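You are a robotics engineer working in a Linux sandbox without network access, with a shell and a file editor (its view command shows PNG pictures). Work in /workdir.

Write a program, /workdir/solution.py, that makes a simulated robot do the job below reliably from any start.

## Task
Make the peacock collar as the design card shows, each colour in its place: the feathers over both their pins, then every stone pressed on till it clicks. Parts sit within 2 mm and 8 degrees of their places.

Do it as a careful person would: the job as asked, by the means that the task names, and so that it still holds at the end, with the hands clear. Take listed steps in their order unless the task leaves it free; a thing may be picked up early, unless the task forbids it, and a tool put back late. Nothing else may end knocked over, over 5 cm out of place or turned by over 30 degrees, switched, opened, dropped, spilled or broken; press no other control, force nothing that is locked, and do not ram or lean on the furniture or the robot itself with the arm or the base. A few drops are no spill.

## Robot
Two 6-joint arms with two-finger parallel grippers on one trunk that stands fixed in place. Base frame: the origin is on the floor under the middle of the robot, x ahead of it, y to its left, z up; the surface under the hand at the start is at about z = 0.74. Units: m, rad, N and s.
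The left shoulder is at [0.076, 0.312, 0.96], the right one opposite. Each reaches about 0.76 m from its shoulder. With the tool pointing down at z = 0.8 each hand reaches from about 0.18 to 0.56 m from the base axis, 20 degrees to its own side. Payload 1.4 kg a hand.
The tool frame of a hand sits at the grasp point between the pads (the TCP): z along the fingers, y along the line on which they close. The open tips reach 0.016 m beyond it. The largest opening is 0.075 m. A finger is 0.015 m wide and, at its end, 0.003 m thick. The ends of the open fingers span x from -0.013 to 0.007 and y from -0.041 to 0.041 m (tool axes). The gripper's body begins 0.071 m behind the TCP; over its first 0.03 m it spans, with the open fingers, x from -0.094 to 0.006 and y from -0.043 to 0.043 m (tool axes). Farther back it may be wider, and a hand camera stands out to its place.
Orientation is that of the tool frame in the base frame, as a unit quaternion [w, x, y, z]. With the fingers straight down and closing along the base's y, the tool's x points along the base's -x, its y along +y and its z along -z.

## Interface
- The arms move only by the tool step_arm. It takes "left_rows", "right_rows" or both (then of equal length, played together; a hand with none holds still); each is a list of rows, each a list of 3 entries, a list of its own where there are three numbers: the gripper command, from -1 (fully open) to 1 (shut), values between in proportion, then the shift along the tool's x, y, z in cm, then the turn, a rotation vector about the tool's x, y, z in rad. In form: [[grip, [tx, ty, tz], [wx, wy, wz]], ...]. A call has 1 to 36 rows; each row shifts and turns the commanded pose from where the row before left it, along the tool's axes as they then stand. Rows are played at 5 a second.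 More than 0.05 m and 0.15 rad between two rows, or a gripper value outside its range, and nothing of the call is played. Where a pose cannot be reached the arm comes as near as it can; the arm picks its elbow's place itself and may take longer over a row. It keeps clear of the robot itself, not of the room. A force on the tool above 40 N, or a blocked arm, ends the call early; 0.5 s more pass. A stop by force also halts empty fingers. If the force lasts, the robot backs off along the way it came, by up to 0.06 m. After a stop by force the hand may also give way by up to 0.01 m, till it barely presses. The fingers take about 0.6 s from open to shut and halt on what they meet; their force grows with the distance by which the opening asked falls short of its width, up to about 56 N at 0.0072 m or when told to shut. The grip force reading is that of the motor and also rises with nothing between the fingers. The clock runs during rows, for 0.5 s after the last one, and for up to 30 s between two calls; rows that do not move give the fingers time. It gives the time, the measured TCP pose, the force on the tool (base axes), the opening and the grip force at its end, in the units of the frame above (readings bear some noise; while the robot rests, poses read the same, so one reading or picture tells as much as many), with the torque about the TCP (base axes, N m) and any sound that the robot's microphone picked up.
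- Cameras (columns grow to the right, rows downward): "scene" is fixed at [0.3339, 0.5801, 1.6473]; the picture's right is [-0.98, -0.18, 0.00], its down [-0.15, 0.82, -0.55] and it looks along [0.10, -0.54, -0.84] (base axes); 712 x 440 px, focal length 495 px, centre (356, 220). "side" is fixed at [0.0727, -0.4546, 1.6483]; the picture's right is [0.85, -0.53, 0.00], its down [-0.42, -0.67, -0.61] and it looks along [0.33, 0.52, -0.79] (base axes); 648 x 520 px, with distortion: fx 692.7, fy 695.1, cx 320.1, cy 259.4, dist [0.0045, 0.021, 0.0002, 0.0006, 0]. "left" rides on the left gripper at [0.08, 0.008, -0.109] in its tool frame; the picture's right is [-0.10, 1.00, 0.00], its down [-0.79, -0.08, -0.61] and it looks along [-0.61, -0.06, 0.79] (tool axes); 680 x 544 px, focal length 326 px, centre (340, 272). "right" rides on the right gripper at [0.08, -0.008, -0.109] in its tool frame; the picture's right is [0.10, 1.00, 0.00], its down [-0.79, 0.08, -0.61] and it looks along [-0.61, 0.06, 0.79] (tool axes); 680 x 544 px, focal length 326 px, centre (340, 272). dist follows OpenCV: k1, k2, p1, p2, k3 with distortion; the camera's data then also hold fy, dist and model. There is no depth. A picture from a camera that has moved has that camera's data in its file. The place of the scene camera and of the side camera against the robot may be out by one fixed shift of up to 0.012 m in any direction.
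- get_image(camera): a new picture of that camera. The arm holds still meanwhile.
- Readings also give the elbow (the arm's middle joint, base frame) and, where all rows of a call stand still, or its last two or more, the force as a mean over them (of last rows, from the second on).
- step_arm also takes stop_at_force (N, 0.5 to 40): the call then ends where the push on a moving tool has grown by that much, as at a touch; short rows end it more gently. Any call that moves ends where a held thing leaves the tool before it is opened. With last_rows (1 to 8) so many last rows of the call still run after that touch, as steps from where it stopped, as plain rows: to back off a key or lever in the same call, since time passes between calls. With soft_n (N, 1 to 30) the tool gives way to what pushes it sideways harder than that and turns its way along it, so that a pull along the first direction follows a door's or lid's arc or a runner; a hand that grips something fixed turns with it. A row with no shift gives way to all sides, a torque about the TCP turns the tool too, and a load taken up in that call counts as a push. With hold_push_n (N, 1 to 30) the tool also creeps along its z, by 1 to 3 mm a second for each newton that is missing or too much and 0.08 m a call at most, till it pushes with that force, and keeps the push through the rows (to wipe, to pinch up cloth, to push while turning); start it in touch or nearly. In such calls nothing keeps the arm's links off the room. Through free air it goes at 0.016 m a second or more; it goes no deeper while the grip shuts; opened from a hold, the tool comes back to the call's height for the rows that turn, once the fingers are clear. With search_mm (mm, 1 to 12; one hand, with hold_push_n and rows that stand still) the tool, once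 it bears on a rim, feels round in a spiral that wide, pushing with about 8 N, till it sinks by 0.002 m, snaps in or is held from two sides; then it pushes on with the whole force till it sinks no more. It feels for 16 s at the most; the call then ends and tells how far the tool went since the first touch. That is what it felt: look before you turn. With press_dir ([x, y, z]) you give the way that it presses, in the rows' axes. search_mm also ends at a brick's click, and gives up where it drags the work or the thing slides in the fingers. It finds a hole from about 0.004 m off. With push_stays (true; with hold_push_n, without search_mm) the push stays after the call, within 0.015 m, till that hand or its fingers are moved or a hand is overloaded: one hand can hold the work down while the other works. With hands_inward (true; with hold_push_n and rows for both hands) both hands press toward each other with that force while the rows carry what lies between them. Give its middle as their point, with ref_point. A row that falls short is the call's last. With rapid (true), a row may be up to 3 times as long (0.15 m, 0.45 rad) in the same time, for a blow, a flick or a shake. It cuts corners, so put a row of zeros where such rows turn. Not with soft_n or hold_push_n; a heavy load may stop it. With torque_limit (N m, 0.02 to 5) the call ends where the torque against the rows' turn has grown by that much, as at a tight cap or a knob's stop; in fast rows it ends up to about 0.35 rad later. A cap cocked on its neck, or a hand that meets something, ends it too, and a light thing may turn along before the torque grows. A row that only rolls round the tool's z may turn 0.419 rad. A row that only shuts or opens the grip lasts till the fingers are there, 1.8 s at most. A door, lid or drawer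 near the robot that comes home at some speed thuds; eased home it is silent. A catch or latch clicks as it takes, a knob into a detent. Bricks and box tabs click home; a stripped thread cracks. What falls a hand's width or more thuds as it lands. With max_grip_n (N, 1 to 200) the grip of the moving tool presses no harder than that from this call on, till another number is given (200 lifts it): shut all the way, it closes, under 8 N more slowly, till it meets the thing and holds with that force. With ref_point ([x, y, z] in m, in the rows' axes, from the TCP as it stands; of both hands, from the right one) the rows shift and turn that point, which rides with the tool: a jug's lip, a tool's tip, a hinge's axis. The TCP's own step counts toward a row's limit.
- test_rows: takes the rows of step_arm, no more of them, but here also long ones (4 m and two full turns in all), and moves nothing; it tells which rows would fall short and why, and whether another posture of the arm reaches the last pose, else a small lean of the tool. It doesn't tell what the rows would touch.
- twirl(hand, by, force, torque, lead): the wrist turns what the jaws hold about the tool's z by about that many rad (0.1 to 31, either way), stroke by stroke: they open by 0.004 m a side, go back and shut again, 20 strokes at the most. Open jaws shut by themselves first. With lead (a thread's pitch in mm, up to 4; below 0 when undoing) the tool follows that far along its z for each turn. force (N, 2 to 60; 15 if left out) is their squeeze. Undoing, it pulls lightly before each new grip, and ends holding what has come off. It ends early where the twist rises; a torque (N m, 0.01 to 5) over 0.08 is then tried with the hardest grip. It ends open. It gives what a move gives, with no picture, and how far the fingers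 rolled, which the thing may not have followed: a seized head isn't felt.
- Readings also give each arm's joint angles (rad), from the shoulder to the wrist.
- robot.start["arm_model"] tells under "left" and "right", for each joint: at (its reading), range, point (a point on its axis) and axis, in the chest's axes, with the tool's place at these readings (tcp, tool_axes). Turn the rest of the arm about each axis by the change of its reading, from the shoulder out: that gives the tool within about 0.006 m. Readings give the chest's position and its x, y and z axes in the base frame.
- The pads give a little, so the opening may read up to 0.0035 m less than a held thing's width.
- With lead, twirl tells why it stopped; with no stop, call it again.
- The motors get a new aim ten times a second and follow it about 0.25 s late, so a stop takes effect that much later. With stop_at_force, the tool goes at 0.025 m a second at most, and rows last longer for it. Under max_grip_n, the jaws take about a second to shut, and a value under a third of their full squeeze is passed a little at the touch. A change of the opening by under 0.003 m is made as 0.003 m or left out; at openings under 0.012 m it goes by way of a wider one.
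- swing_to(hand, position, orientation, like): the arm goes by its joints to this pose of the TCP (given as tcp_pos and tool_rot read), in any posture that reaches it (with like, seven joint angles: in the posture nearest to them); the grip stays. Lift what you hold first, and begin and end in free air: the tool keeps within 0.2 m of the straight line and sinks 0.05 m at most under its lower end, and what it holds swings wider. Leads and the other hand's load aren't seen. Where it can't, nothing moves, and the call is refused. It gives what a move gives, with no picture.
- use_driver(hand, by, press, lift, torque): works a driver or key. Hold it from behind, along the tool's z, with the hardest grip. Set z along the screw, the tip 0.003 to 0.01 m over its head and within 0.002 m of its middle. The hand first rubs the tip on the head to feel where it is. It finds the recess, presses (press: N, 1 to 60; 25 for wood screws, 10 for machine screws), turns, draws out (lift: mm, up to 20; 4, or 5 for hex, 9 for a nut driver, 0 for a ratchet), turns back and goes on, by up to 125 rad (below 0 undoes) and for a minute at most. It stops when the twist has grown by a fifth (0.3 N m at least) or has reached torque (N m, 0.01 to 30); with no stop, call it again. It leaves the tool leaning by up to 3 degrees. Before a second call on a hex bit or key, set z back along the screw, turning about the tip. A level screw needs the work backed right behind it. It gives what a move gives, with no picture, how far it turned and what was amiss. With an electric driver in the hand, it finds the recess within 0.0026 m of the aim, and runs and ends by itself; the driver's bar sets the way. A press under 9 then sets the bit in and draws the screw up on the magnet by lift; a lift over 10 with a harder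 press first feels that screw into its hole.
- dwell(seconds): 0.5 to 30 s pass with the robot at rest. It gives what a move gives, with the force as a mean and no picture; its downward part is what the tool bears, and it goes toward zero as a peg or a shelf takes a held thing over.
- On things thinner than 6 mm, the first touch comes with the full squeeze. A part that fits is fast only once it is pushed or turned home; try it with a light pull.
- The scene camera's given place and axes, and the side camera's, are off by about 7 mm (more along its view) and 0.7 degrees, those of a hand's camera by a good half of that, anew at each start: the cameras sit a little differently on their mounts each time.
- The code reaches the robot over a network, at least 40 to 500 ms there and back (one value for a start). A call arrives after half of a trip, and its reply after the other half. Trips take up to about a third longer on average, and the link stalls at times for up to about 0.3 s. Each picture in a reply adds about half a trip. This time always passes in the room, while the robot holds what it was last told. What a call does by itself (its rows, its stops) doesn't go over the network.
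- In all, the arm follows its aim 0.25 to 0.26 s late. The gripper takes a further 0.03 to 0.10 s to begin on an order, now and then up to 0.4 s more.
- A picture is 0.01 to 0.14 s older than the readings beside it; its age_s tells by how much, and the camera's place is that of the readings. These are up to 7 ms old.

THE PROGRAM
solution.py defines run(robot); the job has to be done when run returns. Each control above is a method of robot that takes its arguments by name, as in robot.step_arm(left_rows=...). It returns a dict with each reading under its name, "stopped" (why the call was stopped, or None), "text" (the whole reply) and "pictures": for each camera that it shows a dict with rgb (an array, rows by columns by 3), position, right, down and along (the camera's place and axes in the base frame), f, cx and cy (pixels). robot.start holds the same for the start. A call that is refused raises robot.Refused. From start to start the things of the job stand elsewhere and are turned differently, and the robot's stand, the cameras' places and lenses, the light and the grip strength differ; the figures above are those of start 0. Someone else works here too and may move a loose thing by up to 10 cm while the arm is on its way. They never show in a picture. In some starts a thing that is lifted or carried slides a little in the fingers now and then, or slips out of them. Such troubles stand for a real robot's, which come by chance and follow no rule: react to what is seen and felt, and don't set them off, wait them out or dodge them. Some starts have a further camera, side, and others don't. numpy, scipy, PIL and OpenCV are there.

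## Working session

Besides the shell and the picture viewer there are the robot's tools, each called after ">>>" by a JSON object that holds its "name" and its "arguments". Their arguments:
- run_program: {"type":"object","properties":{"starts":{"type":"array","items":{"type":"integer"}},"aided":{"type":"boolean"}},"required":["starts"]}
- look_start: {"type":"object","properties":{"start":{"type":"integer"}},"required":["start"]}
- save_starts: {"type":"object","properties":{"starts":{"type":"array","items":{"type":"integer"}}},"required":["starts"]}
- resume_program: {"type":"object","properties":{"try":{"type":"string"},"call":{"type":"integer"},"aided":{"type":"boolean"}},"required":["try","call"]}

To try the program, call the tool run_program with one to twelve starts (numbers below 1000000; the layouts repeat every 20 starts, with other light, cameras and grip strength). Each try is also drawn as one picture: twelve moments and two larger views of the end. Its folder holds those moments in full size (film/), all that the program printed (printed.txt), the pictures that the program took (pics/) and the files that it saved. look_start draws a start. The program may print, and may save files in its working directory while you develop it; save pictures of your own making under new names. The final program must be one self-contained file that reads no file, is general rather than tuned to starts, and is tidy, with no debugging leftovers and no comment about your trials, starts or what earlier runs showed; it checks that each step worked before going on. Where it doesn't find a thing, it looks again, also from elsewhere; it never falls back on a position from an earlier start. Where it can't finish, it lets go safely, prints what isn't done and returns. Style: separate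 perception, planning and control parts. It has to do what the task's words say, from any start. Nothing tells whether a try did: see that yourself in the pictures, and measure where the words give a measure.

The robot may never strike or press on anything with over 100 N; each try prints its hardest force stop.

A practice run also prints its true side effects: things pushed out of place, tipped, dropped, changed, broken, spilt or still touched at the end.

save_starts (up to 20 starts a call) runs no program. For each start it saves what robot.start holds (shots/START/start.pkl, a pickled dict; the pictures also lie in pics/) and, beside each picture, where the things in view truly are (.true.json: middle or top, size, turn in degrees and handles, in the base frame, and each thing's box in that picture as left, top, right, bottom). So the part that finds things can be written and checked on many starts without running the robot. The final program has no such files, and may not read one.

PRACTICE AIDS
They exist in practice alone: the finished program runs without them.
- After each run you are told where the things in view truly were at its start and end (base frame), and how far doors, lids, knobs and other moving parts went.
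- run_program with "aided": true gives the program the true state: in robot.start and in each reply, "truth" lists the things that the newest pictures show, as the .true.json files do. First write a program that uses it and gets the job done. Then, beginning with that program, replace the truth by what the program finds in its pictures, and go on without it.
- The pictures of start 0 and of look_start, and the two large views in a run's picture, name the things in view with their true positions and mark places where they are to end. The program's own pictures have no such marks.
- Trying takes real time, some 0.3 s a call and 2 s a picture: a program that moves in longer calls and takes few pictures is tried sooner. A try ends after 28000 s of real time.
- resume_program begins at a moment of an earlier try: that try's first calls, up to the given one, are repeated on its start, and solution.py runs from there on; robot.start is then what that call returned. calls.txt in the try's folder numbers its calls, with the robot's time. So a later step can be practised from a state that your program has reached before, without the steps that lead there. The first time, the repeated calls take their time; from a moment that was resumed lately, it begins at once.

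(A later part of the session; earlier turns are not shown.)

```bash
cd /workdir && cat src/f_job.py
```

```text
# ======================================================================================
# The job
# ======================================================================================

FORM_SPOT = (-0.03, 0, 0)  # where in the collar's frame a stone is laid down between two grips
LANDINGS = 4        # how often a part is brought down on its stud before both are measured anew


class Scout:
    """Looks around with one arm's camera, and keeps what is known up to date."""

    def __init__(self, arm, bench):
        self.arm, self.bench = arm, bench
        self.calibration = arm.calibration

    def view(self, aim, distance, yaw=0.0, pitch=0.1):
        self.arm.move(viewpoint(self.calibration, np.asarray(aim), distance, yaw, pitch), CLEAR_Z)
        return self.arm.look()

    def seat(self, slot):
        """The slot's pose, as this arm knows it."""
        return facing(self.calibration, slot.kind, self.calibration.collar @ slot.place)

    def learn(self, picture, collar=None, parts=()):
        """Corrects the arm's calibration, and with it the picture's pose."""
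        camera = self.calibration.collar @ inverse(collar.seen) if collar else picture.camera
        resting = [(kind, fit) for kind, fit in parts
                   if abs((camera @ fit.seen)[2, 3] - self.calibration.rest_height) < 4 * MM
                   and tilt_of(camera @ fit.seen) < 2 * DEG and fit.seen[2, 3] < 0.4]
        self.calibration.learn(self.arm.angles, collar, resting)
        picture.camera = self.arm.camera

    # ---- the collar and the card ----

    def see_collar(self, picture, rough=False):
        """The collar's fit, if it is about where it was."""
        collar, seated = self.calibration.collar, self.bench.seated()
        fit = fit_collar(picture, inverse(picture.camera) @ collar, seated, rough)
        if fit is None and rough:
            fit = search_collar(picture, collar[:2, 3], (0.04, 0.04), seated)
        if fit is None:
            note("  no collar")  # dev
            return None
        change = difference(picture.camera @ fit.seen, collar)
        note("  collar", round(fit.share, 2), fit.count, rel(collar, picture.camera @ fit.seen))  # dev
        shift, turn = (40 * MM, 8 * DEG) if rough else (8 * MM, 2 * DEG)
        near = np.linalg.norm(change[:3]) < shift and np.linalg.norm(change[3:]) < turn
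        return fit if near else None

    def track_collar(self, picture):
        """Learns from the collar in this picture, which may have moved; gives its fit or None."""
        fit = self.see_collar(picture) or self.see_collar(picture, rough=True)
        if fit:
            change = difference(picture.camera @ fit.seen, self.calibration.collar)
            if np.linalg.norm(change[:2]) > 4 * MM or abs(change[5]) > DEG:
                self.calibration.restart_collar(picture.camera @ fit.seen)
            self.learn(picture, fit)
        return fit

    def find_collar(self):
        side = self.arm.side
        for x, y in ((0.43, 0), (0.36, 0.06 * side), (0.5, 0), (0.43, -0.08 * side)):
            picture = self.view((x, y, COLLAR_Z), 0.33, -0.2 * side)
            fit = search_collar(picture, (0.45, 0), (0.2, 0.22), self.bench.seated())
            if fit:
                self.calibration.restart_collar(picture.camera @ fit.seen)
                self.learn(picture, fit)
                felt = picture.board_colour(fit.seen)
                if felt is not None:
                    self.arm.gains = self.arm.gains * balance(felt, FELT_GREY)
                note("found collar", self.arm.hand, fit.share, fit.count, rel(np.eye(4), self.calibration.collar), self.arm.gains * 100)  # dev
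                return
        raise GiveUp("the collar is not to be found")

    def calibrate(self):
        """Looks at the collar from several sides."""
        self.find_collar()
        side = self.arm.side
        for aim, distance, yaw, pitch in (((-0.03, 0, 0), 0.25, 0, 0.45),
                                          ((-0.02, 0.04 * side, 0), 0.21, -1.1 * side, 0.1),
                                          ((-0.05, 0, 0), 0.2, 0.1 * side, 0.1)):
            with contextlib.suppress(Unreachable):
                picture = self.view(apply(self.calibration.collar, aim), distance, yaw, pitch)
                if fit := self.see_collar(picture, rough=True):
                    self.learn(picture, fit)
                else:
                    self.find_collar()

    def read_card(self):
        x, y = self.calibration.collar[:2, 3]
        side = self.arm.side
        for ahead, aside, height, pitch in ((-0.05, 0.05, 1.03, 0.9), (-0.09, 0, 1.03, 0.95),
                                            (-0.05, 0.1, 1.07, 0.8), (-0.12, -0.03, 1.0, 1.05)):
            with contextlib.suppress(Unreachable):
                self.arm.move(pose((x + ahead, y + aside * side, height),
                                   tool_axes(-2.5 * aside * side, pitch)), CLEAR_Z)
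                design = read_design(self.arm.look())
                note("card", design and [str(k) for k in design])  # dev
                if design:
                    return design
        raise GiveUp("the design card cannot be read")

    # ---- loose parts ----

    def is_seated(self, picture, kind, where):
        """Whether this is one of the parts that are already on the collar."""
        seats = [self.seat(slot)[:3, 3] for slot in self.bench.slots
                 if (slot.filled or slot.fastened)
                 and (slot.kind.name, slot.kind.colour) == (kind.name, kind.colour)]
        return any(np.linalg.norm(at_height(picture.camera, where, seat[2])[:3, 3] - seat) < 10 * MM
                   for seat in seats)

    def note_parts(self, picture, middle, half_size, collar=None):
        """Brings the stock up to date with what lies in this part of the table."""
        camera = self.calibration.collar @ inverse(collar.seen) if collar else picture.camera
        picture.camera = camera
        found = [(kind, fit) for kind, fit in find_parts(picture, middle[:2], half_size)
                 if not self.is_seated(picture, kind, camera @ fit.seen)]
        self.learn(picture, collar, found)
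        parts = [Part(kind, picture.camera @ fit.seen) for kind, fit in found]
        for part, (_, fit) in zip(parts, found): note("   ", part.kind, round(fit.share, 2), fit.count, rel(np.eye(4), part.pose))  # dev
        for part in parts:  # a stone's size tells its distance less well than what it lies on
            on_form = is_on_form(part.pose, self.calibration.collar)
            height = self.calibration.collar[2, 3] if on_form else self.calibration.rest_height
            if not part.kind.is_feather and (on_form or abs(part.pose[2, 3] - height) < 3.5 * MM):
                part.pose = at_height(picture.camera, part.pose, height)
        self.bench.update(parts)
        return parts

    def survey(self, aim, distance=0.3):
        with contextlib.suppress(Unreachable):
            picture = self.view((*aim[:2], REST_Z), distance, pitch=0.15)
            self.note_parts(picture, aim, (0.2, 0.2), self.see_collar(picture, rough=True))

    def survey_side(self):
        for ahead in (0, -0.09):
            self.survey(apply(self.calibration.collar, (ahead, 0.26 * self.arm.side, 0)))

    def search(self, slots):
        """Looks over this arm's half of the table till a part for one of these slots shows."""
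        for y, x in itertools.product((0.04, 0.2, 0.36, 0.5), (0.32, 0.48)):
            self.survey((x, y * self.arm.side), 0.26)
            if match(slots, self.bench.stock, self.calibration.collar):
                return True
        return False

    # ---- parts on the collar ----

    def sits(self, picture, collar, slot):
        """Whether the picture, with this fit of the collar, shows the slot's part in its place."""
        seat = collar.seen @ slot.place
        mask, spread = None, lying_spread(2 * MM)
        if slot.kind.is_feather:
            mask = picture.covered(outline(picture, kind, collar.seen @ place)
                                   for kind, place in self.bench.seated() if not kind.is_feather)
            spread = lying_spread(3 * MM, 5 * DEG)
        fit = fit_part(picture, slot.kind, seat, spread, NARROW_REACHES, mask)
        note("  sits?", slot, fit and (round(fit.share, 2), fit.count, rel(seat, fit.seen)))  # dev
        if fit is None or not has_colours(picture, slot.kind, fit.seen, mask):
            return False
        off = inverse(seat) @ fit.seen
        if not slot.kind.is_feather:
            return np.linalg.norm(at_height(inverse(seat), off, 0.6 * MM)[:2, 3]) < 2 * MM
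        holes = np.array([(0, 0, 0), (HOLE_SPACING, 0, 0)])
        return np.all(abs(apply(off, holes) - holes) < (2 * MM, 2 * MM, 3 * MM))

    def missing(self, slots):
        """Those of these slots whose parts are not seen in place, from several sides."""
        self.arm.opening = FULL_OPENING
        for turn, distance in ((0, 0.24), (-0.5, 0.2), (0.4, 0.2), (0, 0.18)):
            if not slots:
                break
            aim = np.mean([self.seat(slot)[:3, 3] for slot in slots], 0)
            with contextlib.suppress(Unreachable):
                picture = self.view(aim, distance, turn * self.arm.side)
                if collar := self.track_collar(picture):
                    slots = [slot for slot in slots if not self.sits(picture, collar, slot)]
                else:
                    self.find_collar()
        return slots


class Setter:
    """Takes parts with one arm and sets them on the collar."""

    def __init__(self, scout):
        self.scout, self.arm, self.bench = scout, scout.arm, scout.bench
        self.calibration = scout.calibration
        self.held = None        # the part in the hand, with the pose that it was taken from
        self.gripped = self.in_hand = None  # its pose in the tool frame, at first and now

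    def grasp_for(self, part, slot):
        """Upright at first; later tries lean more, for other views of the part and the collar."""
        frames = part.pose, self.calibration.collar @ slot.place
        return plan_grasp(self.calibration, part.kind, frames, 0.1 + 0.15 * (slot.tries // 2 % 3))

    # ---- taking a part ----

    def approach(self, part, grasp):
        """Brings the open hand over the part; gives it as seen from there, or None."""
        position = part.pose[:3, 3]
        frame = facing(self.calibration, part.kind, part.pose)
        self.arm.move(shifted(frame @ grasp, 0.03 * UP), CLEAR_Z)
        picture = self.arm.look()
        self.bench.forget(position)
        for other in self.scout.note_parts(picture, position, (0.12, 0.12)):
            if np.linalg.norm(other.pose[:2, 3] - position[:2]) < 12 * MM:
                return other if other.kind == part.kind else None
        fit = fit_lying(picture, part.kind, part.pose, MM)  # in the hand's shadow colours fade
        return Part(part.kind, picture.camera @ fit.seen) if fit and fit.share > 0.9 else None

    def straddle(self, part, grasp):
        """Brings the fingers down on both sides of the part; gives whether they are there."""
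        arm, kind = self.arm, part.kind
        expected = part.pose = facing(self.calibration, kind, part.pose)
        tolerance = np.array((3.5, 4, 1.3) if kind.is_feather else (2, 3, 0.9)) * MM
        for attempt in range(6):
            arm.move(part.pose @ grasp, height=0.018, touching=attempt > 0)
            picture = arm.look()
            fit = fit_lying(picture, kind, expected, 0.7 * MM)
            if fit is None:
                note("  part gone")  # dev
                return False
            seen = picture.camera @ fit.seen
            miss = (inverse(seen) @ arm.tool - grasp)[:3, 3]
            note("  before grip", round(fit.share, 2), fit.count, miss * 1e3, rel(expected, seen))  # dev
            part.pose = seen
            if np.all(abs(miss) < tolerance * max(1, attempt / 3)):
                return True
        return False

    def pick(self, part, slot):
        """Takes the part; gives whether that worked."""
        arm, kind = self.arm, part.kind
        arm.opening = kind.width + 18 * MM
        part = self.approach(part, self.grasp_for(part, slot))
        grasp = self.grasp_for(part, slot) if part else None
        if grasp is None or not self.straddle(part, grasp):
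            arm.lift(0.03)
            return False
        self.bench.forget(part.pose[:3, 3])
        self.held = part
        arm.set_fingers(0)
        self.in_hand = pose((inverse(arm.tool) @ part.pose)[:3, 3] * (1, 0, 1), grasp[:3, :3].T)
        self.gripped = self.in_hand
        note("  width", arm.width, arm.reply[f"{arm.hand}_gripper_force"], rel(inverse(grasp), self.in_hand), "pitch", round(tilt_of(grasp @ np.diag([1, -1, -1, 1])), 2), "elbow", arm.angles[ELBOW])  # dev
        if abs(arm.width + MM - kind.width) > 4 * MM:
            self.let_go()
            return False
        arm.lift(0.028)
        return True

    def let_go(self):
        self.arm.set_fingers(self.held.kind.width + 8 * MM)
        self.held = None
        self.arm.lift(0.028)

    def put_down(self):
        """Lays the held part down, to be taken anew: a feather where it came from, a stone on the
        form, where it settles upright. One that has clicked would lift the collar, and is let go."""
        if self.held is None:
            return
        if not (self.arm.is_empty or self.arm.clicked):
            kind, spot = self.held.kind, self.held.pose
            if not kind.is_feather:
                spot = facing(self.calibration, kind, self.calibration.collar @ pose(FORM_SPOT))
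            pitch = np.pi - tilt_of(self.gripped)
            grasp = plan_grasp(self.calibration, kind, [spot], pitch)
            if grasp is None:
                spot, grasp = self.held.pose, inverse(self.gripped)
            self.bench.update([Part(kind, spot)])
            with contextlib.suppress(Interrupted):
                self.arm.move(shifted(spot @ grasp, -MM * UP), CLEAR_Z, touching=True)
        self.let_go()

    # ---- putting it on ----

    def look_past(self):
        """Measures the held part anew, as it may have slid; gives the picture with it masked."""
        if self.arm.is_empty:
            raise Interrupted("the hand is empty")
        picture, kind, mount = self.arm.look(), self.held.kind, self.calibration.mount
        guess = self.in_hand if kind.is_feather else self.gripped
        if fit := fit_held(picture, kind, inverse(mount) @ guess):
            self.in_hand = mount @ fit.seen
        picture.hidden = picture.covered([outline(picture, kind, inverse(mount) @ self.in_hand)], 3)
        return picture

    def hover(self, slot):
        """Brings the held part over its stud and measures both there."""
        for _ in range(2):
            frame = shifted(self.scout.seat(slot), (slot.stud + 7 * MM) * UP)
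            target = frame @ inverse(self.in_hand)
            self.arm.move(target, CARRY_Z + target[2, 3] - frame[2, 3])
            if self.scout.track_collar(self.look_past()):
                return
            self.scout.find_collar()
        raise Interrupted("the collar is not clear to see")

    def land(self, slot, lead):
        """Lowers the held part onto its seat, aiming off by `lead`. Gives how it then lies
        against the seat; None if the collar is not seen."""
        seat = self.scout.seat(slot)
        self.arm.move(seat @ pose((*lead, -1.5 * MM)) @ inverse(self.in_hand),
                      height=slot.stud + 8 * MM, touching=True)
        fit = self.scout.see_collar(self.look_past())
        if fit is None:
            return None
        tool = self.calibration.collar @ inverse(self.calibration.mount @ fit.seen)
        return inverse(seat) @ tool @ self.in_hand

    def thread(self, slot, gap):
        """Puts the held part over its stud, down to this gap; gives whether that worked. The
        joints stick and slip, so a part that misses is just lifted and lowered again."""
        self.hover(slot)
        lead = np.zeros(2)
        for landing in range(1, LANDINGS + 1):
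            off = self.land(slot, lead)
            if self.arm.clicked or off is None:
                return self.arm.clicked
            note("  PART-SLOT", rel(np.eye(4), off), "lead", lead * 1e3)  # dev
            keep(off=off, kind=str(slot.kind), slot=slot.name)  # dev
            ends = apply(off, [(0, 0, 0), (HOLE_SPACING * slot.kind.is_feather, 0, 0)])
            if ends[:, 2].max() < gap and np.linalg.norm(ends[0, :2]) < 5 * MM:
                return True
            lead -= off[:2, 3] / (landing + 1)
        return False

    def place(self, slot):
        """Lays a feather on its slot, or presses a stone on; gives whether that worked."""
        is_feather = slot.kind.is_feather
        gaps = (3.2, 3.2, 3.2, 3.2) if is_feather else (2.3, 2.7, 3.1)
        threaded = any(self.thread(slot, gap * MM) for gap in gaps)
        if threaded and not is_feather:
            self.arm.press(PRESS_FORCES[:2 + slot.tries])
        if self.arm.clicked or threaded and is_feather:
            self.let_go()
            return True
        self.put_down()
        return False

    def transfer(self, part, slot):
        """One try at filling a slot with this part."""
        arm = self.arm
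        slot.tries += 1
        note("==", arm.hand, slot, "try", slot.tries, "from", part.pose[:3, 3] * 1e3)  # dev
        arm.clicked = False
        try:
            slot.filled = self.pick(part, slot) and self.place(slot)
        except (Interrupted, Unreachable) as trouble:
            note("INTERRUPTED", trouble)  # dev
            arm.look()  # dev
            slot.filled, spot = arm.clicked, arm.tool[:3, 3]
            self.put_down()
            self.scout.survey(spot, 0.22)
        slot.fastened |= arm.clicked
        note("   ->", slot.filled)  # dev


class Job:
    """The order of the work. One arm works at a time; the other one is parked."""

    def __init__(self, robot):
        self.robot, self.bench = robot, Bench([], [])
        self.setters, self.setter = [], None

    def use(self, setter):
        if self.setter not in (None, setter):
            self.setter.arm.park()
        self.setter = setter
        return setter.scout

    def prepare(self):
        arms = [Arm(self.robot, hand) for hand in HANDS]
        for arm, other in zip(arms, arms[::-1]):
            arm.other = other
            arm.measure_camera()
            self.setters.append(Setter(Scout(arm, self.bench)))
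        self.setter = self.setters[0]
        for setter in self.setters[::-1]:
            scout = self.use(setter)
            scout.calibrate()
            self.bench.slots = self.bench.slots or slots_of(scout.read_card())
            scout.survey_side()

    def next_move(self, slots):
        """The setter, part and slot to go on with: first the form is cleared, then each arm's own
        side."""
        collar = self.setter.calibration.collar
        moves = [(setter, part, slot) for slot, part in match(slots, self.bench.stock, collar)
                 for setter in self.setters]

        def rank(move):
            setter, part, slot = move
            on_form = is_on_form(part.pose, collar)
            where = collar @ slot.place if on_form else part.pose
            across = (where[1, 3] - collar[1, 3]) * setter.arm.side < 0
            return not on_form, across, setter is not self.setter

        moves.sort(key=rank)
        return next((move for move in moves if move[0].grasp_for(*move[1:]) is not None), None)

    def fill(self, name):
        while slots := self.bench.waiting(name):
            move = self.next_move(slots)
            for setter in sorted(self.setters, key=lambda setter: setter is not self.setter):
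                if move is None and self.use(setter).search(slots):
                    move = self.next_move(slots)
            if move is None:
                raise GiveUp(f"no {slots[0].kind} is to be found within reach")
            setter, part, slot = move
            if slot.tries == SLOT_TRIES:
                raise GiveUp(f"the {slot} does not go on")
            self.use(setter)
            setter.transfer(part, slot)

    def assemble(self):
        self.prepare()
        for name in ("feather", "stone"):
            while self.bench.waiting(name):
                self.fill(name)
                note("== inspect")  # dev
                for slot in self.setter.scout.missing([s for s in self.bench.slots if s.filled]):
                    slot.filled = False

    def finish(self):
        """Lets go, clears the hands and tells what is left undone."""
        if self.setter:
            for step in (self.setter.put_down, self.setter.arm.park):
                with contextlib.suppress(Unreachable, Interrupted, self.robot.Refused):
                    step()
        undone = [str(slot) for slot in self.bench.slots if not slot.filled]
        if undone or not self.bench.slots:
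            print("Not done:", ", ".join(undone) or "the whole collar")
        else:
            print("The collar is finished.")


def run(robot):
    job = Job(robot)
    try:
        job.assemble()
    except (GiveUp, Unreachable, Interrupted, robot.Refused) as trouble:
        print(f"Stopped: {trouble}.")
    job.finish()
```

```bash
cd /workdir && grep "try [1-9]\|INTERR\|STOP\|> False\|> True\|part gone\|Trace\|no collar" runs/021_start*/notes.txt | cut -c1-170 | head -80
```

```text
runs/021_start43/notes.txt:[28] == left purple feather on ray 1 try 1 from [430.2 335.8 753.6]
runs/021_start43/notes.txt:[39]    -> False
runs/021_start43/notes.txt:[39] == left purple feather on ray 1 try 2 from [428.  335.4 753.4]
runs/021_start43/notes.txt:[53]    -> True
runs/021_start43/notes.txt:[54] == right purple feather on ray 9 try 1 from [ 429.3 -222.9  754.3]
runs/021_start43/notes.txt:[72]    -> True
runs/021_start43/notes.txt:[72] == right orange stone on ray 9 try 1 from [ 349.2 -330.8  754.4]
runs/021_start43/notes.txt:[89]    -> False
runs/021_start43/notes.txt:[89] == right orange stone on ray 9 try 2 from [377.8  34.1 757.9]
runs/021_start43/notes.txt:[110]    -> True
runs/021_start43/notes.txt:[110] == right teal stone on the band's right stud try 1 from [ 341.1 -237.6  754.3]
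runs/021_start43/notes.txt:[125]    -> False
runs/021_start43/notes.txt:[125] == right teal stone on the band's right stud try 2 from [377.4  33.9 758.1]
runs/021_start43/notes.txt:[144]    -> True
runs/021_start43/notes.txt:[145] == left orange stone on ray 1 try 1 from [345.2 331.5 750. ]
runs/021_start43/notes.txt:[160]    -> False
runs/021_start43/notes.txt:[160] == left orange stone on ray 1 try 2 from [367.2  39.8 757.6]
runs/021_start43/notes.txt:[177]    -> True
runs/021_start43/notes.txt:[177] == left teal stone on the band's left stud try 1 from [318.9 382.  753.8]
runs/021_start43/notes.txt:[192]    -> False
runs/021_start43/notes.txt:[192] == left teal stone on the band's left stud try 2 from [366.7  39.9 757.5]
runs/021_start43/notes.txt:[209]    -> True
runs/021_start48/notes.txt:[28] == left purple feather on ray 1 try 1 from [455.2 201.  754.8]
runs/021_start48/notes.txt:[39]    -> False
runs/021_start48/notes.txt:[39] == left purple feather on ray 1 try 2 from [453.3 201.4 753.3]
runs/021_start48/notes.txt:[53]    -> True
runs/021_start48/notes.txt:[54] == right purple feather on ray 9 try 1 from [ 434.3 -372.8  755.2]
runs/021_start48/notes.txt:[68]    -> True
runs/021_start48/notes.txt:[68] == right orange stone on ray 9 try 1 from [ 357.6 -482.2  754.3]
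runs/021_start48/notes.txt:[83]    -> False
runs/021_start48/notes.txt:[83] == right orange stone on ray 9 try 2 from [ 358.  -117.2  758.3]
runs/021_start48/notes.txt:[100]    -> True
runs/021_start48/notes.txt:[100] == right teal stone on the band's right stud try 1 from [ 347.6 -388.7  754.6]
runs/021_start48/notes.txt:[115]    -> False
runs/021_start48/notes.txt:[115] == right teal stone on the band's right stud try 2 from [ 357.2 -117.   758.4]
runs/021_start48/notes.txt:[135]    -> True
runs/021_start48/notes.txt:[136] == left orange stone on ray 1 try 1 from [368.9 201.1 753.9]
runs/021_start48/notes.txt:[151]    -> False
runs/021_start48/notes.txt:[151] == left orange stone on ray 1 try 2 from [ 367.4 -112.7  757.1]
runs/021_start48/notes.txt:[174]    -> True
runs/021_start48/notes.txt:[174] == left teal stone on the band's left stud try 1 from [345.6 252.8 753.4]
runs/021_start48/notes.txt:[189]    -> False
runs/021_start48/notes.txt:[189] == left teal stone on the band's left stud try 2 from [ 368.3 -112.7  757.2]
runs/021_start48/notes.txt:[208]    -> True
runs/021_start52/notes.txt:[28] == left purple feather on ray 1 try 1 from [548.3 275.3 754.7]
runs/021_start52/notes.txt:[39]    -> False
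runs/021_start52/notes.txt:[39] == left purple feather on ray 1 try 2 from [547.4 275.5 753.5]
runs/021_start52/notes.txt:[50]   no collar
runs/021_start52/notes.txt:[57]    -> True
runs/021_start52/notes.txt:[58] == right purple feather on ray 9 try 1 from [ 604.1 -301.6  754.2]
runs/021_start52/notes.txt:[74]    -> True
runs/021_start52/notes.txt:[74] == right orange stone on ray 9 try 1 from [ 517.3 -404.4  754.1]
runs/021_start52/notes.txt:[89]    -> False
runs/021_start52/notes.txt:[89] == right orange stone on ray 9 try 2 from [511.8 -57.5 758.3]
runs/021_start52/notes.txt:[112]    -> True
runs/021_start52/notes.txt:[112] == right teal stone on the band's right stud try 1 from [ 515.4 -311.6  754.3]
runs/021_start52/notes.txt:[127]    -> False
runs/021_start52/notes.txt:[127] == right teal stone on the band's right stud try 2 from [511.9 -56.9 758.6]
runs/021_start52/notes.txt:[146]    -> True
runs/021_start52/notes.txt:[147] == left orange stone on ray 1 try 1 from [463.4 263.8 753.7]
runs/021_start52/notes.txt:[164]    -> False
runs/021_start52/notes.txt:[164] == left orange stone on ray 1 try 2 from [512.2 -57.6 757.4]
runs/021_start52/notes.txt:[191]    -> True
runs/021_start52/notes.txt:[191] == left teal stone on the band's left stud try 1 from [433.  312.5 753.6]
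runs/021_start52/notes.txt:[212]    -> False
runs/021_start52/notes.txt:[212] == left teal stone on the band's left stud try 2 from [512.9 -58.  757.2]
runs/021_start52/notes.txt:[231]    -> True
runs/021_start55/notes.txt:[28] == left purple feather on ray 1 try 1 from [522.8 312.3 755. ]
runs/021_start55/notes.txt:[39]    -> False
runs/021_start55/notes.txt:[39] == left purple feather on ray 1 try 2 from [523.3 312.6 754.4]
runs/021_start55/notes.txt:[55]    -> True
runs/021_start55/notes.txt:[56] == right purple feather on ray 9 try 1 from [ 529.1 -265.   754.7]
runs/021_start55/notes.txt:[74]    -> True
runs/021_start55/notes.txt:[74] == right orange stone on ray 9 try 1 from [ 439.2 -363.9  753.6]
runs/021_start55/notes.txt:[88]    -> True
runs/021_start55/notes.txt:[88] == right teal stone on the band's right stud try 1 from [ 440.8 -270.2  753.8]
runs/021_start55/notes.txt:[105]    -> False
runs/021_start55/notes.txt:[105] == right teal stone on the band's right stud try 2 from [472.5 -16.7 757.8]
runs/021_start55/notes.txt:[122]    -> True
runs/021_start55/notes.txt:[123] == left orange stone on ray 1 try 1 from [438.3 295.4 754.2]
```

>>> {"name": "run_program", "arguments": {"starts": [47,49,50,51,53,54,56,63,68,72,75,83]}}

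```text
start 47: the program ran to its end; ended at 658 s after 367 calls; force stops 0; side effects: none; picture: runs/022_start47/film.png
truly, at the start (base frame, m): large feather drop middle [0.276, -0.145, 0.758], turned -177.0 degrees; feather drop middle [0.462, 0.358, 0.758], turned -177.0 degrees; feather drop middle [0.424, -0.235, 0.758], turned -177.0 degrees; feather drop middle [0.458, 0.463, 0.758], turned -177.0 degrees; feather drop middle [0.419, -0.13, 0.758], turned -177.0 degrees; feather drop middle [0.465, 0.307, 0.758], turned -177.0 degrees; feather drop middle [0.427, -0.285, 0.758], turned -177.0 degrees; feather drop middle [0.46, 0.412, 0.758], turned -177.0 degrees; feather drop middle [0.422, -0.181, 0.758], turned -177.0 degrees; snap stone middle [0.366, 0.355, 0.76], turned 93.0 degrees; snap stone middle [0.313, 0.303, 0.76], turned 93.0 degrees; snap stone middle [0.328, -0.237, 0.76], turned 93.0 degrees; snap stone middle [0.309, 0.398, 0.76], turned 93.0 degrees; snap stone middle [0.276, -0.29, 0.76], turned 93.0 degrees; snap stone middle [0.368, 0.306, 0.76], turned 93.0 degrees; snap stone middle [0.271, -0.195, 0.76], turned 93.0 degrees
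truly, at the end (base frame, m): large feather drop middle [0.295, 0.085, 0.762], turned -180.0 degrees; feather drop middle [0.363, 0.176, 0.762], turned 112.0 degrees; feather drop middle [0.31, 0.045, 0.762], turned -155.0 degrees; feather drop middle [0.331, 0.156, 0.762], turned 134.0 degrees; feather drop middle [0.332, 0.014, 0.762], turned -134.0 degrees; feather drop middle [0.31, 0.125, 0.762], turned 156.0 degrees; feather drop middle [0.364, -0.006, 0.762], turned -111.0 degrees; feather drop middle [0.4, 0.184, 0.762], turned 89.0 degrees; feather drop middle [0.401, -0.014, 0.762], turned -89.0 degrees; snap stone middle [0.292, 0.085, 0.771], turned 41.0 degrees; snap stone middle [0.301, 0.129, 0.771], turned 59.0 degrees; snap stone middle [0.36, -0.015, 0.771], turned 124.0 degrees; snap stone middle [0.325, 0.163, 0.771], turned 47.0 degrees; snap stone middle [0.326, 0.007, 0.771], turned 142.0 degrees; snap stone middle [0.359, 0.185, 0.771], turned 72.0 degrees; snap stone middle [0.302, 0.041, 0.771], turned 122.0 degrees
The collar is finished.

start 49: the program ran to its end; ended at 602 s after 383 calls; force stops 0; side effects: none; picture: runs/022_start49/film.png
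truly, at the start (base frame, m): large feather drop middle [0.335, -0.285, 0.758], turned -179.0 degrees; feather drop middle [0.514, 0.184, 0.758], turned -177.0 degrees; feather drop middle [0.481, -0.379, 0.758], turned -179.0 degrees; feather drop middle [0.51, 0.289, 0.758], turned -177.0 degrees; feather drop middle [0.479, -0.274, 0.758], turned -179.0 degrees; feather drop middle [0.517, 0.133, 0.758], turned -177.0 degrees; feather drop middle [0.482, -0.43, 0.758], turned -179.0 degrees; feather drop middle [0.512, 0.238, 0.758], turned -177.0 degrees; feather drop middle [0.48, -0.325, 0.758], turned -179.0 degrees; snap stone middle [0.418, 0.182, 0.76], turned 93.0 degrees; snap stone middle [0.365, 0.129, 0.76], turned 93.0 degrees; snap stone middle [0.385, -0.379, 0.76], turned 91.0 degrees; snap stone middle [0.361, 0.224, 0.76], turned 93.0 degrees; snap stone middle [0.331, -0.43, 0.76], turned 91.0 degrees; snap stone middle [0.42, 0.132, 0.76], turned 93.0 degrees; snap stone middle [0.329, -0.335, 0.76], turned 91.0 degrees
truly, at the end (base frame, m): large feather drop middle [0.345, -0.063, 0.762], turned 180.0 degrees; feather drop middle [0.414, 0.027, 0.762], turned 110.0 degrees; feather drop middle [0.359, -0.103, 0.762], turned -156.0 degrees; feather drop middle [0.382, 0.007, 0.762], turned 132.0 degrees; feather drop middle [0.38, -0.134, 0.762], turned -134.0 degrees; feather drop middle [0.36, -0.023, 0.762], turned 154.0 degrees; feather drop middle [0.412, -0.155, 0.762], turned -114.0 degrees; feather drop middle [0.452, 0.034, 0.762], turned 89.0 degrees; feather drop middle [0.449, -0.163, 0.762], turned -90.0 degrees; snap stone middle [0.342, -0.063, 0.771], turned 59.0 degrees; snap stone middle [0.352, -0.019, 0.771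], turned 74.0 degrees; snap stone middle [0.408, -0.164, 0.771], turned 128.0 degrees; snap stone middle [0.376, 0.015, 0.771], turned 65.0 degrees; snap stone middle [0.374, -0.141, 0.771], turned 147.0 degrees; snap stone middle [0.411, 0.037, 0.771], turned 81.0 degrees; snap stone middle [0.35, -0.107, 0.771], turned 134.0 degrees
The collar is finished.

start 50: the program ran to its end; ended at 625 s after 402 calls; force stops 0; side effects: none; picture: runs/022_start50/film.png
truly, at the start (base frame, m): large feather drop middle [0.316, -0.222, 0.758], turned 175.0 degrees; feather drop middle [0.441, 0.238, 0.758], turned 175.0 degrees; feather drop middle [0.45, -0.332, 0.758], turned 175.0 degrees; feather drop middle [0.451, 0.343, 0.758], turned 175.0 degrees; feather drop middle [0.459, -0.227, 0.758], turned 175.0 degrees; feather drop middle [0.436, 0.187, 0.758], turned 175.0 degrees; feather drop middle [0.445, -0.382, 0.758], turned 175.0 degrees; feather drop middle [0.446, 0.292, 0.758], turned 175.0 degrees; feather drop middle [0.455, -0.278, 0.758], turned 175.0 degrees; snap stone middle [0.345, 0.249, 0.76], turned 85.0 degrees; snap stone middle [0.286, 0.205, 0.76], turned 85.0 degrees; snap stone middle [0.354, -0.321, 0.76], turned 85.0 degrees; snap stone middle [0.295, 0.299, 0.76], turned 85.0 degrees; snap stone middle [0.295, -0.365, 0.76], turned 85.0 degrees; snap stone middle [0.341, 0.199, 0.76], turned 85.0 degrees; snap stone middle [0.303, -0.271, 0.76], turned 85.0 degrees
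truly, at the end (base frame, m): large feather drop middle [0.294, -0.012, 0.762], turned 179.0 degrees; feather drop middle [0.364, 0.078, 0.762], turned 111.0 degrees; feather drop middle [0.309, -0.053, 0.762], turned -157.0 degrees; feather drop middle [0.332, 0.058, 0.762], turned 133.0 degrees; feather drop middle [0.33, -0.084, 0.762], turned -136.0 degrees; feather drop middle [0.31, 0.028, 0.762], turned 156.0 degrees; feather drop middle [0.361, -0.105, 0.762], turned -113.0 degrees; feather drop middle [0.401, 0.085, 0.762], turned 87.0 degrees; feather drop middle [0.398, -0.112, 0.762], turned -91.0 degrees; snap stone middle [0.291, -0.012, 0.771], turned 57.0 degrees; snap stone middle [0.301, 0.032, 0.771], turned 58.0 degrees; snap stone middle [0.357, -0.113, 0.771], turned 119.0 degrees; snap stone middle [0.326, 0.065, 0.771], turned 38.0 degrees; snap stone middle [0.323, -0.09, 0.771], turned 136.0 degrees; snap stone middle [0.361, 0.087, 0.771], turned 67.0 degrees; snap stone middle [0.3, -0.056, 0.771], turned 122.0 degrees
The collar is finished.

start 51: the program ran to its end; ended at 602 s after 378 calls; force stops 0; side effects: none; picture: runs/022_start51/film.png
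truly, at the start (base frame, m): large feather drop middle [0.376, -0.222, 0.758], turned 177.0 degrees; feather drop middle [0.492, 0.234, 0.758], turned -178.0 degrees; feather drop middle [0.515, -0.325, 0.758], turned 177.0 degrees; feather drop middle [0.489, 0.338, 0.758], turned -178.0 degrees; feather drop middle [0.52, -0.22, 0.758], turned 177.0 degrees; feather drop middle [0.493, 0.183, 0.758], turned -178.0 degrees; feather drop middle [0.513, -0.376, 0.758], turned 177.0 degrees; feather drop middle [0.49, 0.288, 0.758], turned -178.0 degrees; feather drop middle [0.518, -0.271, 0.758], turned 177.0 degrees; snap stone middle [0.396, 0.233, 0.76], turned 92.0 degrees; snap stone middle [0.342, 0.181, 0.76], turned 92.0 degrees; snap stone middle [0.419, -0.319, 0.76], turned 87.0 degrees; snap stone middle [0.339, 0.276, 0.76], turned 92.0 degrees; snap stone middle [0.362, -0.366, 0.76], turned 87.0 degrees; snap stone middle [0.397, 0.183, 0.76], turned 92.0 degrees; snap stone middle [0.366, -0.271, 0.76], turned 87.0 degrees
truly, at the end (base frame, m): large feather drop middle [0.345, -0.015, 0.762], turned -180.0 degrees; feather drop middle [0.414, 0.076, 0.762], turned 112.0 degrees; feather drop middle [0.36, -0.055, 0.762], turned -157.0 degrees; feather drop middle [0.382, 0.056, 0.762], turned 134.0 degrees; feather drop middle [0.382, -0.086, 0.762], turned -135.0 degrees; feather drop middle [0.361, 0.026, 0.762], turned 155.0 degrees; feather drop middle [0.413, -0.107, 0.762], turned -113.0 degrees; feather drop middle [0.45, 0.083, 0.762], turned 89.0 degrees; feather drop middle [0.45, -0.114, 0.762], turned -91.0 degrees; snap stone middle [0.342, -0.015, 0.771], turned 56.0 degrees; snap stone middle [0.352, 0.029, 0.771], turned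 72.0 degrees; snap stone middle [0.409, -0.115, 0.771], turned 119.0 degrees; snap stone middle [0.376, 0.063, 0.771], turned 61.0 degrees; snap stone middle [0.374, -0.092, 0.771], turned 135.0 degrees; snap stone middle [0.41, 0.085, 0.771], turned 79.0 degrees; snap stone middle [0.351, -0.059, 0.771], turned 122.0 degrees
The collar is finished.

start 53: the program ran to its end; ended at 534 s after 382 calls; force stops 0; side effects: none; picture: runs/022_start53/film.png
truly, at the start (base frame, m): large feather drop middle [0.352, -0.273, 0.758], turned -178.0 degrees; feather drop middle [0.474, 0.197, 0.758], turned 175.0 degrees; feather drop middle [0.498, -0.366, 0.758], turned -178.0 degrees; feather drop middle [0.483, 0.301, 0.758], turned 175.0 degrees; feather drop middle [0.495, -0.262, 0.758], turned -178.0 degrees; feather drop middle [0.47, 0.146, 0.758], turned 175.0 degrees; feather drop middle [0.499, -0.417, 0.758], turned -178.0 degrees; feather drop middle [0.479, 0.251, 0.758], turned 175.0 degrees; feather drop middle [0.497, -0.312, 0.758], turned -178.0 degrees; snap stone middle [0.378, 0.207, 0.76], turned 85.0 degrees; snap stone middle [0.319, 0.162, 0.76], turned 85.0 degrees; snap stone middle [0.402, -0.367, 0.76], turned 92.0 degrees; snap stone middle [0.327, 0.257, 0.76], turned 85.0 degrees; snap stone middle [0.348, -0.418, 0.76], turned 92.0 degrees; snap stone middle [0.374, 0.157, 0.76], turned 85.0 degrees; snap stone middle [0.345, -0.323, 0.76], turned 92.0 degrees
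truly, at the end (base frame, m): large feather drop middle [0.345, -0.066, 0.762], turned 180.0 degrees; feather drop middle [0.412, 0.026, 0.762], turned 112.0 degrees; feather drop middle [0.36, -0.106, 0.762], turned -155.0 degrees; feather drop middle [0.38, 0.005, 0.762], turned 134.0 degrees; feather drop middle [0.383, -0.136, 0.762], turned -134.0 degrees; feather drop middle [0.36, -0.026, 0.762], turned 156.0 degrees; feather drop middle [0.414, -0.156, 0.762], turned -111.0 degrees; feather drop middle [0.449, 0.034, 0.762], turned 91.0 degrees; feather drop middle [0.451, -0.163, 0.762], turned -88.0 degrees; snap stone middle [0.342, -0.066, 0.771], turned 49.0 degrees; snap stone middle [0.351, -0.022, 0.771], turned 64.0 degrees; snap stone middle [0.411, -0.165, 0.771], turned 123.0 degrees; snap stone middle [0.374, 0.012, 0.771], turned 51.0 degrees; snap stone middle [0.376, -0.143, 0.771], turned 140.0 degrees; snap stone middle [0.408, 0.035, 0.771], turned 72.0 degrees; snap stone middle [0.352, -0.11, 0.771], turned 130.0 degrees
The collar is finished.

start 54: the program ran to its end; ended at 673 s after 372 calls; force stops 0; side effects: none; picture: runs/022_start54/film.png
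truly, at the start (base frame, m): large feather drop middle [0.363, -0.235, 0.758], turned 176.0 degrees; feather drop middle [0.493, 0.255, 0.758], turned -175.0 degrees; feather drop middle [0.5, -0.341, 0.758], turned 176.0 degrees; feather drop middle [0.484, 0.36, 0.758], turned -175.0 degrees; feather drop middle [0.507, -0.236, 0.758], turned 176.0 degrees; feather drop middle [0.497, 0.205, 0.758], turned -175.0 degrees; feather drop middle [0.497, -0.392, 0.758], turned 176.0 degrees; feather drop middle [0.488, 0.309, 0.758], turned -175.0 degrees; feather drop middle [0.504, -0.287, 0.758], turned 176.0 degrees; snap stone middle [0.397, 0.249, 0.76], turned 95.0 degrees; snap stone middle [0.346, 0.195, 0.76], turned 95.0 degrees; snap stone middle [0.404, -0.333, 0.76], turned 86.0 degrees; snap stone middle [0.338, 0.289, 0.76], turned 95.0 degrees; snap stone middle [0.346, -0.379, 0.76], turned 86.0 degrees; snap stone middle [0.401, 0.199, 0.76], turned 95.0 degrees; snap stone middle [0.352, -0.285, 0.76], turned 86.0 degrees
truly, at the end (base frame, m): large feather drop middle [0.344, -0.013, 0.762], turned 179.0 degrees; feather drop middle [0.414, 0.078, 0.762], turned 110.0 degrees; feather drop middle [0.358, -0.053, 0.762], turned -157.0 degrees; feather drop middle [0.382, 0.058, 0.762], turned 133.0 degrees; feather drop middle [0.379, -0.084, 0.762], turned -136.0 degrees; feather drop middle [0.36, 0.027, 0.762], turned 155.0 degrees; feather drop middle [0.411, -0.105, 0.762], turned -114.0 degrees; feather drop middle [0.451, 0.084, 0.762], turned 88.0 degrees; feather drop middle [0.447, -0.113, 0.762], turned -92.0 degrees; snap stone middle [0.341, -0.012, 0.771], turned 54.0 degrees; snap stone middle [0.352, 0.031, 0.771], turned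 72.0 degrees; snap stone middle [0.407, -0.114, 0.771], turned 120.0 degrees; snap stone middle [0.376, 0.065, 0.771], turned 59.0 degrees; snap stone middle [0.373, -0.091, 0.771], turned 136.0 degrees; snap stone middle [0.411, 0.086, 0.771], turned 78.0 degrees; snap stone middle [0.35, -0.057, 0.771], turned 123.0 degrees
The collar is finished.

start 56: the program ran to its end; ended at 495 s after 354 calls; force stops 0; side effects: none; picture: runs/022_start56/film.png
truly, at the start (base frame, m): large feather drop middle [0.274, -0.176, 0.758], turned -179.0 degrees; feather drop middle [0.44, 0.287, 0.758], turned -180.0 degrees; feather drop middle [0.419, -0.271, 0.758], turned -179.0 degrees; feather drop middle [0.44, 0.392, 0.758], turned -180.0 degrees; feather drop middle [0.418, -0.166, 0.758], turned -179.0 degrees; feather drop middle [0.441, 0.236, 0.758], turned -180.0 degrees; feather drop middle [0.419, -0.322, 0.758], turned -179.0 degrees; feather drop middle [0.44, 0.341, 0.758], turned -180.0 degrees; feather drop middle [0.418, -0.217, 0.758], turned -179.0 degrees; snap stone middle [0.344, 0.289, 0.76], turned 90.0 degrees; snap stone middle [0.289, 0.239, 0.76], turned 90.0 degrees; snap stone middle [0.322, -0.27, 0.76], turned 91.0 degrees; snap stone middle [0.289, 0.334, 0.76], turned 90.0 degrees; snap stone middle [0.268, -0.321, 0.76], turned 91.0 degrees; snap stone middle [0.344, 0.239, 0.76], turned 90.0 degrees; snap stone middle [0.267, -0.226, 0.76], turned 91.0 degrees
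truly, at the end (base frame, m): large feather drop middle [0.295, 0.034, 0.762], turned 180.0 degrees; feather drop middle [0.363, 0.126, 0.762], turned 111.0 degrees; feather drop middle [0.311, -0.006, 0.762], turned -155.0 degrees; feather drop middle [0.331, 0.105, 0.762], turned 135.0 degrees; feather drop middle [0.333, -0.036, 0.762], turned -132.0 degrees; feather drop middle [0.31, 0.075, 0.762], turned 157.0 degrees; feather drop middle [0.364, -0.057, 0.762], turned -112.0 degrees; feather drop middle [0.4, 0.134, 0.762], turned 90.0 degrees; feather drop middle [0.401, -0.064, 0.762], turned -89.0 degrees; snap stone middle [0.292, 0.034, 0.771], turned 44.0 degrees; snap stone middle [0.301, 0.078, 0.771], turned 62.0 degrees; snap stone middle [0.36, -0.065, 0.771], turned 123.0 degrees; snap stone middle [0.325, 0.112, 0.771], turned 47.0 degrees; snap stone middle [0.326, -0.043, 0.771], turned 142.0 degrees; snap stone middle [0.359, 0.135, 0.771], turned 74.0 degrees; snap stone middle [0.302, -0.01, 0.771], turned 121.0 degrees
The collar is finished.

start 63: the program ran to its end; ended at 551 s after 373 calls; force stops 0; side effects: none; picture: runs/022_start63/film.png
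truly, at the start (base frame, m): large feather drop middle [0.283, -0.187, 0.758], turned -176.0 degrees; feather drop middle [0.44, 0.276, 0.758], turned 178.0 degrees; feather drop middle [0.433, -0.274, 0.758], turned -176.0 degrees; feather drop middle [0.443, 0.381, 0.758], turned 178.0 degrees; feather drop middle [0.426, -0.17, 0.758], turned -176.0 degrees; feather drop middle [0.439, 0.225, 0.758], turned 178.0 degrees; feather drop middle [0.436, -0.325, 0.758], turned -176.0 degrees; feather drop middle [0.442, 0.33, 0.758], turned 178.0 degrees; feather drop middle [0.429, -0.221, 0.758], turned -176.0 degrees; snap stone middle [0.344, 0.28, 0.76], turned 88.0 degrees; snap stone middle [0.288, 0.232, 0.76], turned 88.0 degrees; snap stone middle [0.337, -0.279, 0.76], turned 94.0 degrees; snap stone middle [0.29, 0.327, 0.76], turned 88.0 degrees; snap stone middle [0.285, -0.332, 0.76], turned 94.0 degrees; snap stone middle [0.343, 0.23, 0.76], turned 88.0 degrees; snap stone middle [0.279, -0.238, 0.76], turned 94.0 degrees
truly, at the end (base frame, m): large feather drop middle [0.295, 0.036, 0.762], turned 180.0 degrees; feather drop middle [0.364, 0.127, 0.762], turned 111.0 degrees; feather drop middle [0.31, -0.004, 0.762], turned -157.0 degrees; feather drop middle [0.333, 0.107, 0.762], turned 132.0 degrees; feather drop middle [0.331, -0.035, 0.762], turned -136.0 degrees; feather drop middle [0.311, 0.076, 0.762], turned 155.0 degrees; feather drop middle [0.362, -0.056, 0.762], turned -112.0 degrees; feather drop middle [0.401, 0.133, 0.762], turned 89.0 degrees; feather drop middle [0.399, -0.064, 0.762], turned -91.0 degrees; snap stone middle [0.292, 0.036, 0.771], turned 42.0 degrees; snap stone middle [0.302, 0.08, 0.771], turned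 61.0 degrees; snap stone middle [0.358, -0.065, 0.771], turned 127.0 degrees; snap stone middle [0.326, 0.114, 0.771], turned 44.0 degrees; snap stone middle [0.324, -0.042, 0.771], turned 145.0 degrees; snap stone middle [0.361, 0.136, 0.771], turned 73.0 degrees; snap stone middle [0.301, -0.008, 0.771], turned 128.0 degrees
The collar is finished.

start 68: the program ran to its end; ended at 682 s after 389 calls; force stops 0; side effects: none; picture: runs/022_start68/film.png
truly, at the start (base frame, m): large feather drop middle [0.308, -0.339, 0.758], turned -175.0 degrees; feather drop middle [0.46, 0.143, 0.758], turned 175.0 degrees; feather drop middle [0.459, -0.424, 0.758], turned -175.0 degrees; feather drop middle [0.468, 0.248, 0.758], turned 175.0 degrees; feather drop middle [0.45, -0.319, 0.758], turned -175.0 degrees; feather drop middle [0.456, 0.093, 0.758], turned 175.0 degrees; feather drop middle [0.463, -0.475, 0.758], turned -175.0 degrees; feather drop middle [0.464, 0.197, 0.758], turned 175.0 degrees; feather drop middle [0.455, -0.37, 0.758], turned -175.0 degrees; snap stone middle [0.364, 0.153, 0.76], turned 85.0 degrees; snap stone middle [0.305, 0.108, 0.76], turned 85.0 degrees; snap stone middle [0.363, -0.43, 0.76], turned 95.0 degrees; snap stone middle [0.313, 0.202, 0.76], turned 85.0 degrees; snap stone middle [0.312, -0.484, 0.76], turned 95.0 degrees; snap stone middle [0.36, 0.103, 0.76], turned 85.0 degrees; snap stone middle [0.304, -0.39, 0.76], turned 95.0 degrees
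truly, at the end (base frame, m): large feather drop middle [0.295, -0.114, 0.762], turned 178.0 degrees; feather drop middle [0.365, -0.024, 0.762], turned 110.0 degrees; feather drop middle [0.309, -0.154, 0.762], turned -158.0 degrees; feather drop middle [0.333, -0.044, 0.762], turned 132.0 degrees; feather drop middle [0.33, -0.185, 0.762], turned -136.0 degrees; feather drop middle [0.31, -0.074, 0.762], turned 154.0 degrees; feather drop middle [0.361, -0.207, 0.762], turned -114.0 degrees; feather drop middle [0.402, -0.017, 0.762], turned 88.0 degrees; feather drop middle [0.398, -0.214, 0.762], turned -92.0 degrees; snap stone middle [0.292, -0.114, 0.771], turned 49.0 degrees; snap stone middle [0.302, -0.07, 0.771], turned 66.0 degrees; snap stone middle [0.358, -0.215, 0.771], turned 134.0 degrees; snap stone middle [0.326, -0.037, 0.771], turned 54.0 degrees; snap stone middle [0.324, -0.192, 0.771], turned 155.0 degrees; snap stone middle [0.361, -0.015, 0.771], turned 72.0 degrees; snap stone middle [0.301, -0.158, 0.771], turned 147.0 degrees
The collar is finished.

start 72: the program ran to its end; ended at 562 s after 361 calls; force stops 0; side effects: none; picture: runs/022_start72/film.png
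truly, at the start (base frame, m): large feather drop middle [0.475, -0.267, 0.758], turned 179.0 degrees; feather drop middle [0.569, 0.213, 0.758], turned -178.0 degrees; feather drop middle [0.617, -0.366, 0.758], turned 179.0 degrees; feather drop middle [0.565, 0.318, 0.758], turned -178.0 degrees; feather drop middle [0.618, -0.261, 0.758], turned 179.0 degrees; feather drop middle [0.571, 0.162, 0.758], turned -178.0 degrees; feather drop middle [0.616, -0.417, 0.758], turned 179.0 degrees; feather drop middle [0.567, 0.267, 0.758], turned -178.0 degrees; feather drop middle [0.617, -0.312, 0.758], turned 179.0 degrees; snap stone middle [0.472, 0.211, 0.76], turned 92.0 degrees; snap stone middle [0.419, 0.159, 0.76], turned 92.0 degrees; snap stone middle [0.52, -0.362, 0.76], turned 89.0 degrees; snap stone middle [0.416, 0.254, 0.76], turned 92.0 degrees; snap stone middle [0.465, -0.411, 0.76], turned 89.0 degrees; snap stone middle [0.474, 0.161, 0.76], turned 92.0 degrees; snap stone middle [0.466, -0.316, 0.76], turned 89.0 degrees
truly, at the end (base frame, m): large feather drop middle [0.444, -0.065, 0.762], turned -180.0 degrees; feather drop middle [0.512, 0.027, 0.762], turned 112.0 degrees; feather drop middle [0.46, -0.105, 0.762], turned -155.0 degrees; feather drop middle [0.48, 0.006, 0.762], turned 134.0 degrees; feather drop middle [0.482, -0.136, 0.762], turned -133.0 degrees; feather drop middle [0.459, -0.025, 0.762], turned 156.0 degrees; feather drop middle [0.514, -0.156, 0.762], turned -111.0 degrees; feather drop middle [0.549, 0.034, 0.762], turned 90.0 degrees; feather drop middle [0.55, -0.163, 0.762], turned -89.0 degrees; snap stone middle [0.442, -0.065, 0.771], turned 60.0 degrees; snap stone middle [0.451, -0.021, 0.771],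 turned 75.0 degrees; snap stone middle [0.51, -0.165, 0.771], turned 116.0 degrees; snap stone middle [0.474, 0.013, 0.771], turned 66.0 degrees; snap stone middle [0.475, -0.142, 0.771], turned 126.0 degrees; snap stone middle [0.509, 0.036, 0.771], turned 81.0 degrees; snap stone middle [0.451, -0.109, 0.771], turned 119.0 degrees
The collar is finished.

start 75: the program ran to its end; ended at 625 s after 378 calls; force stops 0; side effects: none; picture: runs/022_start75/film.png
truly, at the start (base frame, m): large feather drop middle [0.394, -0.215, 0.758], turned 178.0 degrees; feather drop middle [0.527, 0.259, 0.758], turned -173.0 degrees; feather drop middle [0.534, -0.317, 0.758], turned 178.0 degrees; feather drop middle [0.514, 0.363, 0.758], turned -173.0 degrees; feather drop middle [0.538, -0.212, 0.758], turned 178.0 degrees; feather drop middle [0.533, 0.208, 0.758], turned -173.0 degrees; feather drop middle [0.532, -0.368, 0.758], turned 178.0 degrees; feather drop middle [0.52, 0.312, 0.758], turned -173.0 degrees; feather drop middle [0.536, -0.263, 0.758], turned 178.0 degrees; snap stone middle [0.431, 0.249, 0.76], turned 97.0 degrees; snap stone middle [0.382, 0.193, 0.76], turned 97.0 degrees; snap stone middle [0.438, -0.312, 0.76], turned 88.0 degrees; snap stone middle [0.37, 0.287, 0.76], turned 97.0 degrees; snap stone middle [0.381, -0.36, 0.76], turned 88.0 degrees; snap stone middle [0.437, 0.199, 0.76], turned 97.0 degrees; snap stone middle [0.384, -0.265, 0.76], turned 88.0 degrees
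truly, at the end (base frame, m): large feather drop middle [0.394, -0.017, 0.762], turned -179.0 degrees; feather drop middle [0.461, 0.076, 0.762], turned 112.0 degrees; feather drop middle [0.41, -0.056, 0.762], turned -154.0 degrees; feather drop middle [0.43, 0.055, 0.762], turned 136.0 degrees; feather drop middle [0.432, -0.087, 0.762], turned -132.0 degrees; feather drop middle [0.408, 0.024, 0.762], turned 157.0 degrees; feather drop middle [0.464, -0.107, 0.762], turned -111.0 degrees; feather drop middle [0.498, 0.083, 0.762], turned 91.0 degrees; feather drop middle [0.501, -0.114, 0.762], turned -89.0 degrees; snap stone middle [0.391, -0.016, 0.771], turned 62.0 degrees; snap stone middle [0.4, 0.028, 0.771], turned 77.0 degrees; snap stone middle [0.46, -0.116, 0.771], turned 114.0 degrees; snap stone middle [0.424, 0.062, 0.771], turned 68.0 degrees; snap stone middle [0.425, -0.094, 0.771], turned 129.0 degrees; snap stone middle [0.458, 0.084, 0.771], turned 85.0 degrees; snap stone middle [0.401, -0.06, 0.771], turned 117.0 degrees
The collar is finished.

start 83: the program ran to its end; ended at 681 s after 374 calls; force stops 0; side effects: none; picture: runs/022_start83/film.png
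truly, at the start (base frame, m): large feather drop middle [0.283, -0.187, 0.758], turned -176.0 degrees; feather drop middle [0.44, 0.276, 0.758], turned 178.0 degrees; feather drop middle [0.433, -0.274, 0.758], turned -176.0 degrees; feather drop middle [0.443, 0.381, 0.758], turned 178.0 degrees; feather drop middle [0.426, -0.17, 0.758], turned -176.0 degrees; feather drop middle [0.439, 0.225, 0.758], turned 178.0 degrees; feather drop middle [0.436, -0.325, 0.758], turned -176.0 degrees; feather drop middle [0.442, 0.33, 0.758], turned 178.0 degrees; feather drop middle [0.429, -0.221, 0.758], turned -176.0 degrees; snap stone middle [0.344, 0.28, 0.76], turned 88.0 degrees; snap stone middle [0.288, 0.232, 0.76], turned 88.0 degrees; snap stone middle [0.337, -0.279, 0.76], turned 94.0 degrees; snap stone middle [0.29, 0.327, 0.76], turned 88.0 degrees; snap stone middle [0.285, -0.332, 0.76], turned 94.0 degrees; snap stone middle [0.343, 0.23, 0.76], turned 88.0 degrees; snap stone middle [0.279, -0.238, 0.76], turned 94.0 degrees
truly, at the end (base frame, m): large feather drop middle [0.295, 0.037, 0.762], turned -180.0 degrees; feather drop middle [0.365, 0.127, 0.762], turned 110.0 degrees; feather drop middle [0.31, -0.004, 0.762], turned -156.0 degrees; feather drop middle [0.333, 0.107, 0.762], turned 132.0 degrees; feather drop middle [0.33, -0.035, 0.762], turned -135.0 degrees; feather drop middle [0.311, 0.076, 0.762], turned 155.0 degrees; feather drop middle [0.362, -0.056, 0.762], turned -112.0 degrees; feather drop middle [0.402, 0.133, 0.762], turned 90.0 degrees; feather drop middle [0.399, -0.064, 0.762], turned -90.0 degrees; snap stone middle [0.292, 0.037, 0.771], turned 42.0 degrees; snap stone middle [0.302, 0.08, 0.771], turned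 62.0 degrees; snap stone middle [0.358, -0.065, 0.771], turned 127.0 degrees; snap stone middle [0.327, 0.114, 0.771], turned 45.0 degrees; snap stone middle [0.324, -0.042, 0.771], turned 145.0 degrees; snap stone middle [0.362, 0.136, 0.771], turned 73.0 degrees; snap stone middle [0.301, -0.007, 0.771], turned 128.0 degrees
The collar is finished.
```

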